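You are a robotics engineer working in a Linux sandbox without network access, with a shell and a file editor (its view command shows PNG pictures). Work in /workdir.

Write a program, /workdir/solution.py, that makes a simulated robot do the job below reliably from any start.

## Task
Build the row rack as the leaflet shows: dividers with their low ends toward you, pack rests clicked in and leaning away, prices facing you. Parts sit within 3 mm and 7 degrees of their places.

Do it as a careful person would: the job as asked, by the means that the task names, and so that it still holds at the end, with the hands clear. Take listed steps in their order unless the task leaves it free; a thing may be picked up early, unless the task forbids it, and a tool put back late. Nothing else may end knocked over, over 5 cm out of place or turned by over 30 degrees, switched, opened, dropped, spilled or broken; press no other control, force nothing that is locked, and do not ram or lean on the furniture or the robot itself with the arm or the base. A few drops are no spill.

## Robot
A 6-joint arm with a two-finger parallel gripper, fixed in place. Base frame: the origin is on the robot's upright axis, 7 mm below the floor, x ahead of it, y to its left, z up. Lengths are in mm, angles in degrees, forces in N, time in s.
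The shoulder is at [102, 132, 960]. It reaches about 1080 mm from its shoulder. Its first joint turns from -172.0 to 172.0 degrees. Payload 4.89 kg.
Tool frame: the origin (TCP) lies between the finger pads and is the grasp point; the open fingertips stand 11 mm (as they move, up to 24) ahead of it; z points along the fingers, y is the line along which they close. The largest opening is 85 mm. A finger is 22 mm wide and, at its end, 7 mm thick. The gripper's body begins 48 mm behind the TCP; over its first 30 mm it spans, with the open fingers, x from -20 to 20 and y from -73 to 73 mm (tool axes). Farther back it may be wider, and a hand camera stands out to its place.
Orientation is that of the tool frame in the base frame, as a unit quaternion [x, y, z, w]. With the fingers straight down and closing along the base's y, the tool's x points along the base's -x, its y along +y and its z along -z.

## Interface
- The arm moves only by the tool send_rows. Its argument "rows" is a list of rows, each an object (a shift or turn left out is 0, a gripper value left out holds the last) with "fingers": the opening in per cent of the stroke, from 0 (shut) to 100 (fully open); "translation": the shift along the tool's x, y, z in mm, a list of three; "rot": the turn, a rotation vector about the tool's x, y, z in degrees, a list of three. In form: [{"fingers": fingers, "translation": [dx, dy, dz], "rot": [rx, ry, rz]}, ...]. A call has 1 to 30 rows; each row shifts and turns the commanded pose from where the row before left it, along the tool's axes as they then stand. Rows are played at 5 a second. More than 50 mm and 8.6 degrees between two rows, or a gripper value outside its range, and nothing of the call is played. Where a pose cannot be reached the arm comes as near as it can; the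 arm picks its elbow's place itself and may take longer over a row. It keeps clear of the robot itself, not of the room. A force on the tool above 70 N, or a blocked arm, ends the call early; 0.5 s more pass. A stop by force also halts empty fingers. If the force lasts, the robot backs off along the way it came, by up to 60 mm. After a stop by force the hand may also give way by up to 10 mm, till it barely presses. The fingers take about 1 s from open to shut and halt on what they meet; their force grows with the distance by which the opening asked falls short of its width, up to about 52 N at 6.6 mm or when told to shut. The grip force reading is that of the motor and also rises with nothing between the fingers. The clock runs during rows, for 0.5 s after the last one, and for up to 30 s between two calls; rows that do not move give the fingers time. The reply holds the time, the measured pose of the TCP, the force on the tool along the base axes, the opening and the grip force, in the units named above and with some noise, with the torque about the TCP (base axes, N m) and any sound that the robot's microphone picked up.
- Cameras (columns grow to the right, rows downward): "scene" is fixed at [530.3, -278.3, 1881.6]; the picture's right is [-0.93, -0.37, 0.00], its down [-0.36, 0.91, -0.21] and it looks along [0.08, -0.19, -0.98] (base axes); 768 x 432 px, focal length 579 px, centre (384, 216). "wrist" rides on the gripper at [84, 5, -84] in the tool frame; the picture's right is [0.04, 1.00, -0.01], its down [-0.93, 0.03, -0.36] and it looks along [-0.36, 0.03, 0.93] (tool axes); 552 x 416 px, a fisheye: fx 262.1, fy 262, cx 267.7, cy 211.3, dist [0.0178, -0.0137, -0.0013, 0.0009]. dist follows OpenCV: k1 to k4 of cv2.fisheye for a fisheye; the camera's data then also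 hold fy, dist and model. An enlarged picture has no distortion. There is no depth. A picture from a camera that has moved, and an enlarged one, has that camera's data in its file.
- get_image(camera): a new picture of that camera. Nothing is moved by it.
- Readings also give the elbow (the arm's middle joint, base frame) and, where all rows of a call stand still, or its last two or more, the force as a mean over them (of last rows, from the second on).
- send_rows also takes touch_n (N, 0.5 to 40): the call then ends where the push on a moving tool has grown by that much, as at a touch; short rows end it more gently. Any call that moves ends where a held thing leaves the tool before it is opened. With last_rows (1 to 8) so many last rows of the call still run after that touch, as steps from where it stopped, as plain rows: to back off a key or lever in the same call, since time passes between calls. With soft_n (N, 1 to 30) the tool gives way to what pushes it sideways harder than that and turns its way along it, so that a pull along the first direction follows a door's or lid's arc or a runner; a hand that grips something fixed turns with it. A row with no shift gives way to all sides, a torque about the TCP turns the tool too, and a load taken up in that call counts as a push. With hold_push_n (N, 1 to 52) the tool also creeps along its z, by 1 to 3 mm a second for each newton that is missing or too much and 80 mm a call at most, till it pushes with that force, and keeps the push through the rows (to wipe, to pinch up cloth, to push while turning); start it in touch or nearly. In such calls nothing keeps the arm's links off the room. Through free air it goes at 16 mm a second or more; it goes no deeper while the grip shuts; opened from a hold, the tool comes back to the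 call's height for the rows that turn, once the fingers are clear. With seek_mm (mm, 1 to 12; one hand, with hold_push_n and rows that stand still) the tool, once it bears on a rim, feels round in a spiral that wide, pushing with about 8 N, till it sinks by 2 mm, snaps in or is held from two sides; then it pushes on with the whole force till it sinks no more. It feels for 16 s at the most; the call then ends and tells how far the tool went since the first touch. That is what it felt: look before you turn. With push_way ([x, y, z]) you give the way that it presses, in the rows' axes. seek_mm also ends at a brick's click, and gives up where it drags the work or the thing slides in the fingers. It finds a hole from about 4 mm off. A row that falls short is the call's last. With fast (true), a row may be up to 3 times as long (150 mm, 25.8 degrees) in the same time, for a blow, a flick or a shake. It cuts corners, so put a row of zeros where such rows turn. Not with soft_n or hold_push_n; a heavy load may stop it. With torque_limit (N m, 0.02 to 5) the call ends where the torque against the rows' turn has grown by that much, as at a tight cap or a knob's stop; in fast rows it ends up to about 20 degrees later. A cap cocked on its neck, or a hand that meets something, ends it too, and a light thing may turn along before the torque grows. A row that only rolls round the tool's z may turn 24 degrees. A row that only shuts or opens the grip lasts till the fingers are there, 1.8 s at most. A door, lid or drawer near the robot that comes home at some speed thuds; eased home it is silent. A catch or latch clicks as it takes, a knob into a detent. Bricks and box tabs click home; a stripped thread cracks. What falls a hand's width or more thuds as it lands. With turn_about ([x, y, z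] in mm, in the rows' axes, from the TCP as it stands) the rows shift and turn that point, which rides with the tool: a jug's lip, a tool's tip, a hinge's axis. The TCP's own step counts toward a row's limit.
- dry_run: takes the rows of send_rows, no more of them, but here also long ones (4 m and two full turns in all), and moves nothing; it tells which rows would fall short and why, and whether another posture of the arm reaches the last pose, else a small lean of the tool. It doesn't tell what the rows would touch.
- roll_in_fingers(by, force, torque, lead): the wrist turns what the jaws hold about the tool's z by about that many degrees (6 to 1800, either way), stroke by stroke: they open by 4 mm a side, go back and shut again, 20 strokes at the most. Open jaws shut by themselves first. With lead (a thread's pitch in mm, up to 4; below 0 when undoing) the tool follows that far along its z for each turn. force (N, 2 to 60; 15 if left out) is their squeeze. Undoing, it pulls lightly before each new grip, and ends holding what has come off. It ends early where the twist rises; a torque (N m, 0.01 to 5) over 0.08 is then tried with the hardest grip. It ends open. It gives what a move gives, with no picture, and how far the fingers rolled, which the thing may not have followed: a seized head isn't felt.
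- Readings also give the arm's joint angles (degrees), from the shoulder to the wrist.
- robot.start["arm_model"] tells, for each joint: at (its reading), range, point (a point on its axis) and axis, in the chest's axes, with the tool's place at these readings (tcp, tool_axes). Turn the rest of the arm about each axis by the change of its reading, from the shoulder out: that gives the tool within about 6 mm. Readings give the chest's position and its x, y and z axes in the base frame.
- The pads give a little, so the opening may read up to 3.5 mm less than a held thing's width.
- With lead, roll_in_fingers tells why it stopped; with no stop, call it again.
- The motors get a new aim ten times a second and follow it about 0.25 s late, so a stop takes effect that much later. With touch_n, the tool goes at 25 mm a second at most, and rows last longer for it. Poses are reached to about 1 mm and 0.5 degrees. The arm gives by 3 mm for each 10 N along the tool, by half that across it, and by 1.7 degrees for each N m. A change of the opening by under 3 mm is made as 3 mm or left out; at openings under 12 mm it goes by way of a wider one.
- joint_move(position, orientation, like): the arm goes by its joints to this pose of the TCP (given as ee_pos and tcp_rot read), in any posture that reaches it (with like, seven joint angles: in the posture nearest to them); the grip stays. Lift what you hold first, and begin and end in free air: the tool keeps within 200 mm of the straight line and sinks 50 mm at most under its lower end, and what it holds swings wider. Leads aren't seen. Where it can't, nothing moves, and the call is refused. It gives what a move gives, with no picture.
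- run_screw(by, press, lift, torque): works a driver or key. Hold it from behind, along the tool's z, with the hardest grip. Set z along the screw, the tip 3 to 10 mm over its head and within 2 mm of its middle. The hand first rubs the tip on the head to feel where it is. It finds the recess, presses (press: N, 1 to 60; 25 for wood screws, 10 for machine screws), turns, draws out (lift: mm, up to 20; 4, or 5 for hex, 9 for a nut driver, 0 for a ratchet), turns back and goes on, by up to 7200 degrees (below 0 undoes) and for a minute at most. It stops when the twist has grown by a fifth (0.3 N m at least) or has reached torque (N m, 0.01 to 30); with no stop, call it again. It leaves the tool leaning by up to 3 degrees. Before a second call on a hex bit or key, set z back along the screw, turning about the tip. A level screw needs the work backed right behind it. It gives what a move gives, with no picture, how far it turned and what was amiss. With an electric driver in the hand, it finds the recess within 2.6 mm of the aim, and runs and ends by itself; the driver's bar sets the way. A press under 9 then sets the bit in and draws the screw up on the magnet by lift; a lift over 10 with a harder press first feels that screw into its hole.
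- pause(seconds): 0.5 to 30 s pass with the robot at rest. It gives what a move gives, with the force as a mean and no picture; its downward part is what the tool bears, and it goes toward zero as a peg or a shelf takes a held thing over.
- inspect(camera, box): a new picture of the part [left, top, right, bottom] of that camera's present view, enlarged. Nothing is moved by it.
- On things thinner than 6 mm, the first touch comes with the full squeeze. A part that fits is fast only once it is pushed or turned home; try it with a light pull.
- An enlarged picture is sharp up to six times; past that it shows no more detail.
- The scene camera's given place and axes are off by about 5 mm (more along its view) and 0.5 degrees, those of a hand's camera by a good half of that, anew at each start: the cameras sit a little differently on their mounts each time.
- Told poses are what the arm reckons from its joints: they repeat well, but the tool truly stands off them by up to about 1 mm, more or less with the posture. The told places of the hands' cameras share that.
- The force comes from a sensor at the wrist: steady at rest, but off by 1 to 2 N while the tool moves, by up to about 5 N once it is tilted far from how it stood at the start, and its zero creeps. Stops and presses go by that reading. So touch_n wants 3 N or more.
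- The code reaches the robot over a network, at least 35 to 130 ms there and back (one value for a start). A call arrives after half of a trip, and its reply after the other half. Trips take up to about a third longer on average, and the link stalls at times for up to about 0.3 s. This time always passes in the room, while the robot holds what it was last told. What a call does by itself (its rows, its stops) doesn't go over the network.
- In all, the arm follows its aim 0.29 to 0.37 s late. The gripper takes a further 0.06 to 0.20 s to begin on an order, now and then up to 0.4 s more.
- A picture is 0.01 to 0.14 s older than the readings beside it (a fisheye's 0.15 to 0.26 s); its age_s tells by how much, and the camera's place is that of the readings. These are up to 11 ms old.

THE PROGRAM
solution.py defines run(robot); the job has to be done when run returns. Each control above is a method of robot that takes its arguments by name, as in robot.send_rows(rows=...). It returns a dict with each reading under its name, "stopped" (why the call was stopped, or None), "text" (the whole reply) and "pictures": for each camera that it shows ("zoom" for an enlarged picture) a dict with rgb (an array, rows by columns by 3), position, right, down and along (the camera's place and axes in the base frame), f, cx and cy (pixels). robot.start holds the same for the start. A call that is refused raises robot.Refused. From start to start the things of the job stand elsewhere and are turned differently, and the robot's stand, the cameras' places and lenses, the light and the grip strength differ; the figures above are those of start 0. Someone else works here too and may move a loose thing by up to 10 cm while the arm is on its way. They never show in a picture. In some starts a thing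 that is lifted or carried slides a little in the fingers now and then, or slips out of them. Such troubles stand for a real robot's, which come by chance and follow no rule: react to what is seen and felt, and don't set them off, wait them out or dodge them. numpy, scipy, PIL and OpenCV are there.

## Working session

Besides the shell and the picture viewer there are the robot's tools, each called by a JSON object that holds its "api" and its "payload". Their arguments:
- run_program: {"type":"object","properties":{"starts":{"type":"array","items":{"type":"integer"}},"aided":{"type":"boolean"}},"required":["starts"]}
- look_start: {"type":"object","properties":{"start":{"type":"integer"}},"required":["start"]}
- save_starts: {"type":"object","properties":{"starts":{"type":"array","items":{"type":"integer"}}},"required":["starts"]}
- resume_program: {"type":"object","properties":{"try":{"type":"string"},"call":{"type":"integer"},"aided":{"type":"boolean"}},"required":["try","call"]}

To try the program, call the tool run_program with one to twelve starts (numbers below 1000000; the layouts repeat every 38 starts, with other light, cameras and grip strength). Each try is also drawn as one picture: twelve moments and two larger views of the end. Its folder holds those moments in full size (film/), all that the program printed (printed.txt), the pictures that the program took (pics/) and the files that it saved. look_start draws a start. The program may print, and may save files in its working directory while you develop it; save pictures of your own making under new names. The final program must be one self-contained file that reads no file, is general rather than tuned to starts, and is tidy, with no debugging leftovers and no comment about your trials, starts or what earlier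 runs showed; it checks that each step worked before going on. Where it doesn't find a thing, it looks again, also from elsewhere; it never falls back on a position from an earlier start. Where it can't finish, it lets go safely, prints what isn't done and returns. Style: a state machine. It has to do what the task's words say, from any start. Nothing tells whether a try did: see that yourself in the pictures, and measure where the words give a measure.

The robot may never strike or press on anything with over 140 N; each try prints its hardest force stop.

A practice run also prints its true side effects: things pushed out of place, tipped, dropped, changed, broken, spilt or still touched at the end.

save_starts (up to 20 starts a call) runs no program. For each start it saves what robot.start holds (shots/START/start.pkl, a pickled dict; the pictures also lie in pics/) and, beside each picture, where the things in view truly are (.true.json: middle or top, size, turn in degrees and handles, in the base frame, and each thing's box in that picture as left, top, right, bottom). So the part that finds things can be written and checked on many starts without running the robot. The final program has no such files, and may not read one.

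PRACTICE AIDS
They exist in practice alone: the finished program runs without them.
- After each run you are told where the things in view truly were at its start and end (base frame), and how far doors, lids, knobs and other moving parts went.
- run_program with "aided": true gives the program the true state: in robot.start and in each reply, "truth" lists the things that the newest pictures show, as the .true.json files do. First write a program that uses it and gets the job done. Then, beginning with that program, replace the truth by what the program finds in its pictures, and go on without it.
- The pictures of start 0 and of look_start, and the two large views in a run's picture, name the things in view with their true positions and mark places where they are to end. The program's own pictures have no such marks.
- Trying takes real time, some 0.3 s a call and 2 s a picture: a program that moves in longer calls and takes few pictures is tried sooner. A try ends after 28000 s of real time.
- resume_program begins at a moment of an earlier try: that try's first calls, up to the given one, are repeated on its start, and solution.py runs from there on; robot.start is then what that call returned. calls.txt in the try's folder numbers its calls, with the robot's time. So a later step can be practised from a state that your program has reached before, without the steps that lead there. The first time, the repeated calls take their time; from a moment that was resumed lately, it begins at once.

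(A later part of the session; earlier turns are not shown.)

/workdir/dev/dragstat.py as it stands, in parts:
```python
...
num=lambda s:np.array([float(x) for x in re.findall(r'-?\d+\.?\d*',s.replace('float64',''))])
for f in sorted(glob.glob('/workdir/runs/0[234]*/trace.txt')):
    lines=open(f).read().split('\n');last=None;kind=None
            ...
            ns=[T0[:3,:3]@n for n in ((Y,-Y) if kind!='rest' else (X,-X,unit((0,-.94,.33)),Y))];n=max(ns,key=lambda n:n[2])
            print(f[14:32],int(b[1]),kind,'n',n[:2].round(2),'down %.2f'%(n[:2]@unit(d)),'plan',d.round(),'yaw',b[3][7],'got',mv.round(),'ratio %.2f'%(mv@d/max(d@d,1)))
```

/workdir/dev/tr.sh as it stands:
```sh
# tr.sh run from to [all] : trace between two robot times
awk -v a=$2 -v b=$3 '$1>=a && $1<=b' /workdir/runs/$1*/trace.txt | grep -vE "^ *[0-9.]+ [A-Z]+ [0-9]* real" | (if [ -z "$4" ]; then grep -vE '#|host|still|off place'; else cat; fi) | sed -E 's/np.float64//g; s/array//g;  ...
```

{"api": "run_program", "payload": {"starts": [228002,228000,228001,228003,228004,228005,228008,228010,152014,152016,152027,152032]}}

```text
start 228002: the program ran to its end; ended at 1272 s after 790 calls; force stops 0; side effects: none; picture: runs/052_start228002/film.png
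truly, at the start (base frame, mm): row divider middle [922.0, -135.0, 786.0], turned 133.0 degrees; row divider middle [888.0, -166.0, 786.0], turned 133.0 degrees; row divider middle [591.0, -444.0, 786.0], turned 133.0 degrees; row divider middle [557.0, -475.0, 786.0], turned 133.0 degrees; price fence middle [617.0, -330.0, 770.0], turned -137.0 degrees; price fence middle [677.0, -235.0, 770.0], turned -140.0 degrees; price fence middle [760.0, -158.0, 770.0], turned 45.0 degrees; pack rest middle [968.0, -277.0, 762.0], turned 127.0 degrees; pack rest middle [843.0, -431.0, 754.0], turned -137.0 degrees; pack rest middle [339.0, -527.0, 747.0], turned 132.0 degrees; yellow t-shirt middle [411.0, -806.0, 778.0], its own corners (two of the hem, then the upper outer ends) [[361.0, -738.0, 742.0], [436.0, -792.0, 742.0], [348.0, -887.0, 742.0], [426.0, -713.0, 742.0]], the middle of its top edge [421.0, -917.0, 748.0], 17% lying open; thumb nut middle [500.0, -534.0, 747.0], turned 174.0 degrees
truly, at the end (base frame, mm): row divider middle [819.0, -313.0, 790.0], turned -46.0 degrees; row divider middle [889.0, -244.0, 790.0], turned -46.0 degrees; row divider middle [748.0, -381.0, 790.0], turned -46.0 degrees; row divider middle [678.0, -451.0, 790.0], turned -46.0 degrees; price fence middle [816.0, -241.0, 777.0], turned -136.0 degrees; price fence middle [747.0, -309.0, 777.0], turned -136.0 degrees; price fence middle [676.0, -377.0, 777.0], turned -136.0 degrees; pack rest middle [724.0, -426.0, 794.0], turned -136.0 degrees; pack rest middle [864.0, -289.0, 794.0], turned -137.0 degrees; pack rest middle [794.0, -358.0, 794.0], turned -136.0 degrees; glue shelf middle [367.0, -216.0, 751.0], turned -152.0 degrees; thumb nut middle [500.0, -534.0,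 747.0], turned 174.0 degrees
PUT: the part slipped out of the fingers
TAKE: the part slipped out of the fingers
PUT: the divider did not go in
PUT: the divider did not go in
The rack is built.

start 228000: the program ran to its end; ended at 825 s after 567 calls; force stops 0; side effects: none; picture: runs/052_start228000/film.png
truly, at the start (base frame, mm): row divider middle [820.0, -406.0, 793.0], turned 123.0 degrees; row divider middle [781.0, -432.0, 793.0], turned 123.0 degrees; row divider middle [435.0, -659.0, 793.0], turned 123.0 degrees; row divider middle [396.0, -685.0, 793.0], turned 123.0 degrees; price fence middle [566.0, -453.0, 777.0], turned 43.0 degrees; price fence middle [466.0, -543.0, 780.0], turned 33.0 degrees; price fence middle [662.0, -414.0, 780.0], turned 33.0 degrees; pack rest middle [973.0, -484.0, 754.0], turned 90.0 degrees; pack rest middle [477.0, -850.0, 759.0], turned 20.0 degrees; pack rest middle [346.0, -770.0, 754.0], turned 134.0 degrees; yellow t-shirt middle [309.0, -913.0, 784.0], its own corners (two of the hem, then the upper outer ends) [[271.0, -838.0, 748.0], [336.0, -904.0, 748.0], [233.0, -982.0, 748.0], [339.0, -824.0, 748.0]], the middle of its top edge [300.0, -1024.0, 754.0], 17% lying open
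truly, at the end (base frame, mm): row divider middle [820.0, -406.0, 793.0], turned 123.0 degrees; row divider middle [781.0, -432.0, 793.0], turned 123.0 degrees; row divider middle [435.0, -659.0, 793.0], turned 123.0 degrees; row divider middle [396.0, -685.0, 793.0], turned 123.0 degrees; price fence middle [719.0, -532.0, 783.0], turned -146.0 degrees; price fence middle [635.0, -587.0, 783.0], turned -147.0 degrees; price fence middle [552.0, -642.0, 783.0], turned -147.0 degrees; pack rest middle [973.0, -484.0, 754.0], turned 90.0 degrees; pack rest middle [478.0, -850.0, 759.0], turned 20.0 degrees; pack rest middle [346.0, -770.0, 754.0], turned 134.0 degrees
PUT: dropped on purpose
PUT: dropped on purpose
PUT: dropped on purpose
Not fitted: pack rest, pack rest, pack rest, divider, divider, divider, divider

start 228001: the program ran to its end; ended at 4031 s after 1912 calls; force stops 0; side effects: none; picture: runs/052_start228001/film.png
truly, at the start (base frame, mm): row divider middle [682.0, 379.0, 792.0], turned -7.0 degrees; row divider middle [676.0, 331.0, 792.0], turned 173.0 degrees; row divider middle [624.0, -95.0, 792.0], turned 173.0 degrees; row divider middle [618.0, -143.0, 792.0], turned 173.0 degrees; price fence middle [553.0, 7.0, 778.0], turned 83.0 degrees; price fence middle [557.0, 252.0, 775.0], turned 98.0 degrees; price fence middle [568.0, 128.0, 778.0], turned 83.0 degrees; pack rest middle [894.0, 386.0, 751.0], turned 176.0 degrees; pack rest middle [800.0, -166.0, 758.0], turned 120.0 degrees; pack rest middle [476.0, -143.0, 756.0], turned 44.0 degrees; row rack parts board middle [679.0, 114.0, 757.0], turned -97.0 degrees
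truly, at the end (base frame, mm): row divider middle [682.0, 379.0, 792.0], turned -7.0 degrees; row divider middle [676.0, 331.0, 792.0], turned 173.0 degrees; row divider middle [625.0, -95.0, 792.0], turned 173.0 degrees; row divider middle [619.0, -144.0, 792.0], turned 173.0 degrees; price fence middle [709.0, 215.0, 782.0], turned -97.0 degrees; price fence middle [507.0, 51.0, 752.0], turned 83.0 degrees; price fence middle [684.0, 10.0, 782.0], turned -97.0 degrees; pack rest middle [894.0, 386.0, 751.0], turned 176.0 degrees; pack rest middle [801.0, -166.0, 758.0], turned 119.0 degrees; pack rest middle [476.0, -143.0, 756.0], turned 44.0 degrees; row rack parts board middle [679.0, 114.0, 757.0], turned -97.0 degrees; yellow t-shirt middle [738.0, -348.0, 781.0], its own corners (two of the hem, then the upper outer ends) [[656.0, -328.0, 746.0], [749.0, -321.0, 746.0], [742.0, -451.0, 745.0], [690.0, -267.0, 746.0]], the middle of its top edge [817.0, -427.0, 751.0], 17% lying open; row rack base middle [749.0, 106.0, 762.0], turned -97.0 degrees
PUT: dropped on purpose
PUT: dropped on purpose
PUT: dropped on purpose
Not fitted: pack rest, pack rest, pack rest, divider, divider, divider, divider, fence

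start 228003: the program ran to its end; ended at 1141 s after 650 calls; force stops 0; side effects: none; picture: runs/052_start228003/film.png
truly, at the start (base frame, mm): row divider middle [820.0, -192.0, 782.0], turned 130.0 degrees; row divider middle [783.0, -224.0, 782.0], turned 130.0 degrees; row divider middle [449.0, -508.0, 782.0], turned 130.0 degrees; row divider middle [412.0, -541.0, 782.0], turned 130.0 degrees; price fence middle [561.0, -302.0, 768.0], turned 40.0 degrees; price fence middle [467.0, -383.0, 768.0], turned 40.0 degrees; price fence middle [656.0, -221.0, 768.0], turned 40.0 degrees; pack rest middle [938.0, -242.0, 746.0], turned 107.0 degrees; pack rest middle [503.0, -668.0, 749.0], turned -102.0 degrees; pack rest middle [376.0, -594.0, 740.0], turned 45.0 degrees
truly, at the end (base frame, mm): row divider middle [821.0, -192.0, 782.0], turned 130.0 degrees; row divider middle [783.0, -225.0, 782.0], turned 130.0 degrees; row divider middle [450.0, -509.0, 782.0], turned 130.0 degrees; row divider middle [412.0, -541.0, 782.0], turned 130.0 degrees; price fence middle [729.0, -333.0, 772.0], turned -140.0 degrees; price fence middle [648.0, -402.0, 772.0], turned -140.0 degrees; price fence middle [567.0, -470.0, 772.0], turned -139.0 degrees; pack rest middle [938.0, -242.0, 746.0], turned 107.0 degrees; pack rest middle [503.0, -668.0, 749.0], turned -102.0 degrees; pack rest middle [376.0, -594.0, 740.0], turned 45.0 degrees
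PUT: dropped on purpose
PUT: dropped on purpose
PUT: dropped on purpose
Not fitted: pack rest, pack rest, pack rest, divider, divider, divider, divider

start 228004: the program ran to its end; ended at 3485 s after 1748 calls; force stops 0; side effects: none; picture: runs/052_start228004/film.png
truly, at the start (base frame, mm): row divider middle [722.0, 314.0, 796.0], turned 166.0 degrees; row divider middle [711.0, 268.0, 796.0], turned 166.0 degrees; row divider middle [609.0, -139.0, 796.0], turned 166.0 degrees; row divider middle [598.0, -185.0, 796.0], turned 166.0 degrees; price fence middle [581.0, 84.0, 782.0], turned 76.0 degrees; price fence middle [552.0, -32.0, 782.0], turned 76.0 degrees; price fence middle [610.0, 199.0, 782.0], turned 76.0 degrees; pack rest middle [815.0, 351.0, 761.0], turned -156.0 degrees; pack rest middle [675.0, -209.0, 764.0], turned 158.0 degrees; pack rest middle [514.0, -234.0, 756.0], turned -95.0 degrees; yellow t-shirt middle [689.0, -409.0, 786.0], its own corners (two of the hem, then the upper outer ends) [[610.0, -379.0, 750.0], [703.0, -384.0, 750.0], [681.0, -511.0, 750.0], [651.0, -322.0, 750.0]], the middle of its top edge [758.0, -497.0, 756.0], 17% lying open
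truly, at the end (base frame, mm): row divider middle [722.0, 314.0, 796.0], turned 166.0 degrees; row divider middle [711.0, 268.0, 796.0], turned 166.0 degrees; row divider middle [609.0, -139.0, 796.0], turned 166.0 degrees; row divider middle [598.0, -185.0, 796.0], turned 166.0 degrees; price fence middle [731.0, 150.0, 786.0], turned -105.0 degrees; price fence middle [467.0, -146.0, 755.0], turned 76.0 degrees; price fence middle [681.0, -46.0, 786.0], turned -104.0 degrees; pack rest middle [815.0, 351.0, 761.0], turned -156.0 degrees; pack rest middle [676.0, -209.0, 764.0], turned 158.0 degrees; pack rest middle [514.0, -234.0, 756.0], turned -95.0 degrees
PUT: dropped on purpose
PUT: dropped on purpose
PUT: dropped on purpose
Not fitted: pack rest, pack rest, pack rest, divider, divider, divider, divider, fence

start 228005: the program ran to its end; ended at 1310 s after 752 calls; force stops 0; side effects: none; picture: runs/052_start228005/film.png
truly, at the start (base frame, mm): row divider middle [681.0, -285.0, 780.0], turned 130.0 degrees; row divider middle [645.0, -316.0, 780.0], turned -50.0 degrees; row divider middle [334.0, -581.0, 780.0], turned 130.0 degrees; row divider middle [299.0, -611.0, 780.0], turned 130.0 degrees; price fence middle [367.0, -466.0, 763.0], turned -139.0 degrees; price fence middle [421.0, -377.0, 763.0], turned -134.0 degrees; price fence middle [527.0, -313.0, 766.0], turned 40.0 degrees; pack rest middle [788.0, -304.0, 744.0], turned 115.0 degrees; pack rest middle [450.0, -683.0, 749.0], turned 142.0 degrees; pack rest middle [185.0, -589.0, 740.0], turned -113.0 degrees
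truly, at the end (base frame, mm): row divider middle [681.0, -285.0, 780.0], turned 130.0 degrees; row divider middle [645.0, -316.0, 780.0], turned -50.0 degrees; row divider middle [334.0, -581.0, 780.0], turned 130.0 degrees; row divider middle [299.0, -611.0, 780.0], turned 130.0 degrees; price fence middle [572.0, -393.0, 770.0], turned -140.0 degrees; price fence middle [496.0, -456.0, 770.0], turned -139.0 degrees; price fence middle [547.0, -338.0, 744.0], turned 40.0 degrees; pack rest middle [788.0, -303.0, 744.0], turned 115.0 degrees; pack rest middle [450.0, -683.0, 749.0], turned 142.0 degrees; pack rest middle [185.0, -589.0, 740.0], turned -113.0 degrees; row rack parts board middle [508.0, -469.0, 746.0], turned -140.0 degrees
PUT: dropped on purpose
PUT: dropped on purpose
PUT: dropped on purpose
PLAN: there is no way to take the fence home
PLAN: there is no way to take the fence home
PLAN: there is no way to take the fence home
PLAN: there is no way to take the fence home
PLAN: there is no way to take the fence home
Not fitted: pack rest, pack rest, pack rest, divider, divider, divider, divider, fence

start 228008: the program ran to its end; ended at 4874 s after 2403 calls; force stops 0; side effects: none; picture: runs/052_start228008/film.png
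truly, at the start (base frame, mm): row divider middle [642.0, 459.0, 783.0], turned 2.0 degrees; row divider middle [643.0, 411.0, 783.0], turned -178.0 degrees; row divider middle [655.0, -6.0, 783.0], turned -178.0 degrees; row divider middle [656.0, -53.0, 783.0], turned -178.0 degrees; price fence middle [569.0, 201.0, 769.0], turned 92.0 degrees; price fence middle [557.0, 77.0, 766.0], turned 94.0 degrees; price fence middle [548.0, 311.0, 766.0], turned 92.0 degrees; pack rest middle [699.0, 524.0, 748.0], turned 125.0 degrees; pack rest middle [753.0, -102.0, 748.0], turned -88.0 degrees; pack rest middle [525.0, -90.0, 747.0], turned -161.0 degrees; row rack parts board middle [678.0, 204.0, 748.0], turned -88.0 degrees; row rack base middle [711.0, 205.0, 753.0], turned -88.0 degrees
truly, at the end (base frame, mm): row divider middle [642.0, 458.0, 783.0], turned 2.0 degrees; row divider middle [643.0, 411.0, 783.0], turned -178.0 degrees; row divider middle [655.0, -6.0, 783.0], turned -178.0 degrees; row divider middle [657.0, -53.0, 783.0], turned -178.0 degrees; price fence middle [693.0, 304.0, 773.0], turned -88.0 degrees; price fence middle [698.0, 205.0, 773.0], turned -88.0 degrees; price fence middle [701.0, 104.0, 773.0], turned -88.0 degrees; pack rest middle [699.0, 525.0, 747.0], turned 124.0 degrees; pack rest middle [753.0, -103.0, 747.0], turned -88.0 degrees; pack rest middle [524.0, -90.0, 747.0], turned -162.0 degrees; stand pillar middle [571.0, -244.0, 745.0], turned -176.0 degrees; row rack parts board middle [678.0, 203.0, 748.0], turned -88.0 degrees; yellow t-shirt middle [805.0, -245.0, 773.0], its own corners (two of the hem, then the upper outer ends) [[720.0, -237.0, 738.0], [811.0, -217.0, 738.0], [824.0, -346.0, 737.0], [745.0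, -172.0, 737.0]], the middle of its top edge [894.0, -311.0, 743.0], 17% lying open
PUT: dropped on purpose
PUT: the fence did not go in
PUT: the fence did not go in
RETHINK: the part slipped out of the fingers
PUT: dropped on purpose
PUT: dropped on purpose
PUT: the fence did not go in
Not fitted: pack rest, pack rest, pack rest, divider, divider, divider, divider

start 228010: the program ran to its end; ended at 931 s after 604 calls; force stops 0; side effects: none; picture: runs/052_start228010/film.png
truly, at the start (base frame, mm): row divider middle [691.0, -380.0, 785.0], turned 124.0 degrees; row divider middle [651.0, -406.0, 785.0], turned -56.0 degrees; row divider middle [302.0, -641.0, 785.0], turned 124.0 degrees; row divider middle [262.0, -668.0, 785.0], turned 124.0 degrees; price fence middle [332.0, -523.0, 771.0], turned -146.0 degrees; price fence middle [530.0, -390.0, 771.0], turned 34.0 degrees; price fence middle [415.0, -449.0, 768.0], turned 34.0 degrees; pack rest middle [801.0, -427.0, 745.0], turned -132.0 degrees; pack rest middle [309.0, -794.0, 753.0], turned 75.0 degrees; pack rest middle [209.0, -691.0, 749.0], turned 72.0 degrees; row rack parts board middle [493.0, -548.0, 750.0], turned -146.0 degrees; row rack base middle [511.0, -575.0, 755.0], turned -146.0 degrees
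truly, at the end (base frame, mm): row divider middle [691.0, -380.0, 785.0], turned 124.0 degrees; row divider middle [651.0, -407.0, 785.0], turned -56.0 degrees; row divider middle [302.0, -641.0, 785.0], turned 124.0 degrees; row divider middle [262.0, -668.0, 785.0], turned 124.0 degrees; price fence middle [589.0, -508.0, 775.0], turned -145.0 degrees; price fence middle [505.0, -566.0, 775.0], turned -146.0 degrees; price fence middle [421.0, -622.0, 775.0], turned -146.0 degrees; pack rest middle [801.0, -427.0, 745.0], turned -132.0 degrees; pack rest middle [309.0, -794.0, 753.0], turned 76.0 degrees; pack rest middle [209.0, -691.0, 749.0], turned 72.0 degrees; row rack parts board middle [493.0, -548.0, 750.0], turned -146.0 degrees
PUT: dropped on purpose
PUT: dropped on purpose
PUT: the part slipped out of the fingers
Not fitted: pack rest, pack rest, pack rest, divider, divider, divider, divider

start 152014: the program ran to its end; ended at 909 s after 579 calls; force stops 0; side effects: none; picture: runs/052_start152014/film.png
truly, at the start (base frame, mm): row divider middle [634.0, 417.0, 786.0], turned 178.0 degrees; row divider middle [632.0, 369.0, 786.0], turned -2.0 degrees; row divider middle [619.0, -58.0, 786.0], turned 178.0 degrees; row divider middle [617.0, -106.0, 786.0], turned 178.0 degrees; price fence middle [524.0, 170.0, 769.0], turned 81.0 degrees; price fence middle [539.0, 37.0, 772.0], turned 88.0 degrees; price fence middle [547.0, 279.0, 772.0], turned 88.0 degrees; pack rest middle [779.0, 437.0, 754.0], turned -91.0 degrees; pack rest middle [739.0, -132.0, 754.0], turned 67.0 degrees; pack rest middle [630.0, -174.0, 749.0], turned -120.0 degrees; yellow t-shirt middle [755.0, -301.0, 775.0], its own corners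 (two of the hem, then the upper outer ends) [[671.0, -288.0, 740.0], [762.0, -273.0, 740.0], [768.0, -402.0, 739.0], [699.0, -224.0, 739.0]], the middle of its top edge [840.0, -372.0, 745.0], 17% lying open
truly, at the end (base frame, mm): row divider middle [634.0, 417.0, 786.0], turned 178.0 degrees; row divider middle [632.0, 369.0, 786.0], turned -2.0 degrees; row divider middle [619.0, -57.0, 786.0], turned 178.0 degrees; row divider middle [617.0, -106.0, 786.0], turned 178.0 degrees; price fence middle [677.0, 257.0, 776.0], turned -92.0 degrees; price fence middle [674.0, 153.0, 776.0], turned -92.0 degrees; price fence middle [671.0, 52.0, 776.0], turned -92.0 degrees; pack rest middle [779.0, 437.0, 754.0], turned -91.0 degrees; pack rest middle [739.0, -132.0, 754.0], turned 67.0 degrees; pack rest middle [630.0, -174.0, 749.0], turned -119.0 degrees
PUT: dropped on purpose
PUT: dropped on purpose
PUT: dropped on purpose
Not fitted: pack rest, pack rest, pack rest, divider, divider, divider, divider

start 152016: the program ran to its end; ended at 1500 s after 888 calls; force stops 0; side effects: none; picture: runs/052_start152016/film.png
truly, at the start (base frame, mm): row divider middle [816.0, -244.0, 791.0], turned 138.0 degrees; row divider middle [785.0, -279.0, 791.0], turned 138.0 degrees; row divider middle [507.0, -585.0, 791.0], turned 138.0 degrees; row divider middle [476.0, -620.0, 791.0], turned 138.0 degrees; price fence middle [675.0, -302.0, 774.0], turned -134.0 degrees; price fence middle [580.0, -352.0, 774.0], turned 33.0 degrees; price fence middle [508.0, -465.0, 777.0], turned 48.0 degrees; pack rest middle [957.0, -296.0, 755.0], turned -125.0 degrees; pack rest middle [535.0, -732.0, 757.0], turned -165.0 degrees;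 pack rest middle [369.0, -592.0, 756.0], turned 75.0 degrees
truly, at the end (base frame, mm): row divider middle [816.0, -244.0, 791.0], turned 138.0 degrees; row divider middle [785.0, -279.0, 791.0], turned 138.0 degrees; row divider middle [508.0, -585.0, 791.0], turned 138.0 degrees; row divider middle [476.0, -620.0, 791.0], turned 138.0 degrees; price fence middle [751.0, -392.0, 781.0], turned -132.0 degrees; price fence middle [683.0, -466.0, 781.0], turned -132.0 degrees; price fence middle [617.0, -539.0, 781.0], turned -132.0 degrees; pack rest middle [958.0, -296.0, 755.0], turned -125.0 degrees; pack rest middle [535.0, -732.0, 757.0], turned -165.0 degrees; pack rest middle [368.0, -592.0, 756.0], turned 75.0 degrees
PUT: dropped on purpose
PUT: the part slipped out of the fingers
PUT: dropped on purpose
PUT: the part slipped out of the fingers
PUT: the fence did not go in
PUT: the part slipped out of the fingers
PUT: dropped on purpose
Not fitted: pack rest, pack rest, pack rest, divider, divider, divider, divider

start 152027: the program ran to its end; ended at 1030 s after 666 calls; force stops 0; side effects: none; picture: runs/052_start152027/film.png
truly, at the start (base frame, mm): row divider middle [685.0, 392.0, 779.0], turned 172.0 degrees; row divider middle [678.0, 345.0, 779.0], turned 172.0 degrees; row divider middle [624.0, -70.0, 779.0], turned 172.0 degrees; row divider middle [617.0, -118.0, 779.0], turned 172.0 degrees; price fence middle [571.0, 148.0, 765.0], turned 82.0 degrees; price fence middle [586.0, 266.0, 765.0], turned 82.0 degrees; price fence middle [555.0, 30.0, 765.0], turned 82.0 degrees; pack rest middle [773.0, 319.0, 753.0], turned -145.0 degrees; pack rest middle [684.0, -186.0, 739.0], turned 85.0 degrees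; pack rest middle [493.0, -163.0, 739.0], turned 45.0 degrees; row rack parts board middle [679.0, 133.0, 744.0], turned -98.0 degrees; row rack base middle [712.0, 129.0, 749.0], turned -98.0 degrees; row rack leaflet middle [955.0, 79.0, 855.0], turned -98.0 degrees
truly, at the end (base frame, mm): row divider middle [685.0, 392.0, 779.0], turned 172.0 degrees; row divider middle [679.0, 345.0, 779.0], turned 172.0 degrees; row divider middle [624.0, -70.0, 779.0], turned 172.0 degrees; row divider middle [618.0, -118.0, 779.0], turned 172.0 degrees; price fence middle [716.0, 231.0, 769.0], turned -97.0 degrees; price fence middle [702.0, 131.0, 769.0], turned -97.0 degrees; price fence middle [689.0, 31.0, 769.0], turned -97.0 degrees; pack rest middle [774.0, 320.0, 752.0], turned -144.0 degrees; pack rest middle [684.0, -186.0, 739.0], turned 85.0 degrees; pack rest middle [493.0, -163.0, 739.0], turned 45.0 degrees; row rack parts board middle [680.0, 133.0, 744.0], turned -98.0 degrees
PUT: dropped on purpose
PUT: dropped on purpose
TAKE: the fence is no longer where it was
PUT: dropped on purpose
Not fitted: pack rest, pack rest, pack rest, divider, divider, divider, divider

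start 152032: the program ran to its end; ended at 1867 s after 1040 calls; force stops 0; side effects: none; picture: runs/052_start152032/film.png
truly, at the start (base frame, mm): row divider middle [797.0, -60.0, 779.0], turned 141.0 degrees; row divider middle [768.0, -96.0, 779.0], turned 141.0 degrees; row divider middle [512.0, -414.0, 779.0], turned 141.0 degrees; row divider middle [483.0, -450.0, 779.0], turned 141.0 degrees; price fence middle [579.0, -205.0, 766.0], turned 51.0 degrees; price fence middle [506.0, -296.0, 766.0], turned 51.0 degrees; price fence middle [652.0, -115.0, 766.0], turned 51.0 degrees; pack rest middle [931.0, -78.0, 740.0], turned -115.0 degrees; pack rest middle [536.0, -510.0, 748.0], turned -36.0 degrees; pack rest middle [339.0, -326.0, 740.0], turned -96.0 degrees; row rack parts board middle [662.0, -272.0, 745.0], turned -129.0 degrees; row rack base middle [687.0, -293.0, 750.0], turned -129.0 degrees
truly, at the end (base frame, mm): row divider middle [798.0, -60.0, 779.0], turned 141.0 degrees; row divider middle [768.0, -96.0, 779.0], turned 141.0 degrees; row divider middle [512.0, -414.0, 779.0], turned 141.0 degrees; row divider middle [483.0, -450.0, 779.0], turned 141.0 degrees; price fence middle [741.0, -210.0, 769.0], turned -129.0 degrees; price fence middle [679.0, -286.0, 769.0], turned -129.0 degrees; price fence middle [618.0, -363.0, 769.0], turned -129.0 degrees; pack rest middle [931.0, -78.0, 740.0], turned -115.0 degrees; pack rest middle [536.0, -510.0, 748.0], turned -36.0 degrees; pack rest middle [339.0, -326.0, 740.0], turned -96.0 degrees; row rack parts board middle [662.0, -272.0, 745.0], turned -129.0 degrees; yellow t-shirt middle [468.0, -696.0, 770.0], its own corners (two of the hem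, then the upper outer ends) [[408.0, -636.0, 735.0], [490.0, -679.0, 735.0], [417.0, -785.0, 734.0], [469.0, -602.0, 734.0]], the middle of its top edge [493.0, -805.0, 740.0], 17% lying open
PUT: dropped on purpose
PUT: dropped on purpose
PUT: dropped on purpose
Not fitted: pack rest, pack rest, pack rest, divider, divider, divider, divider
```

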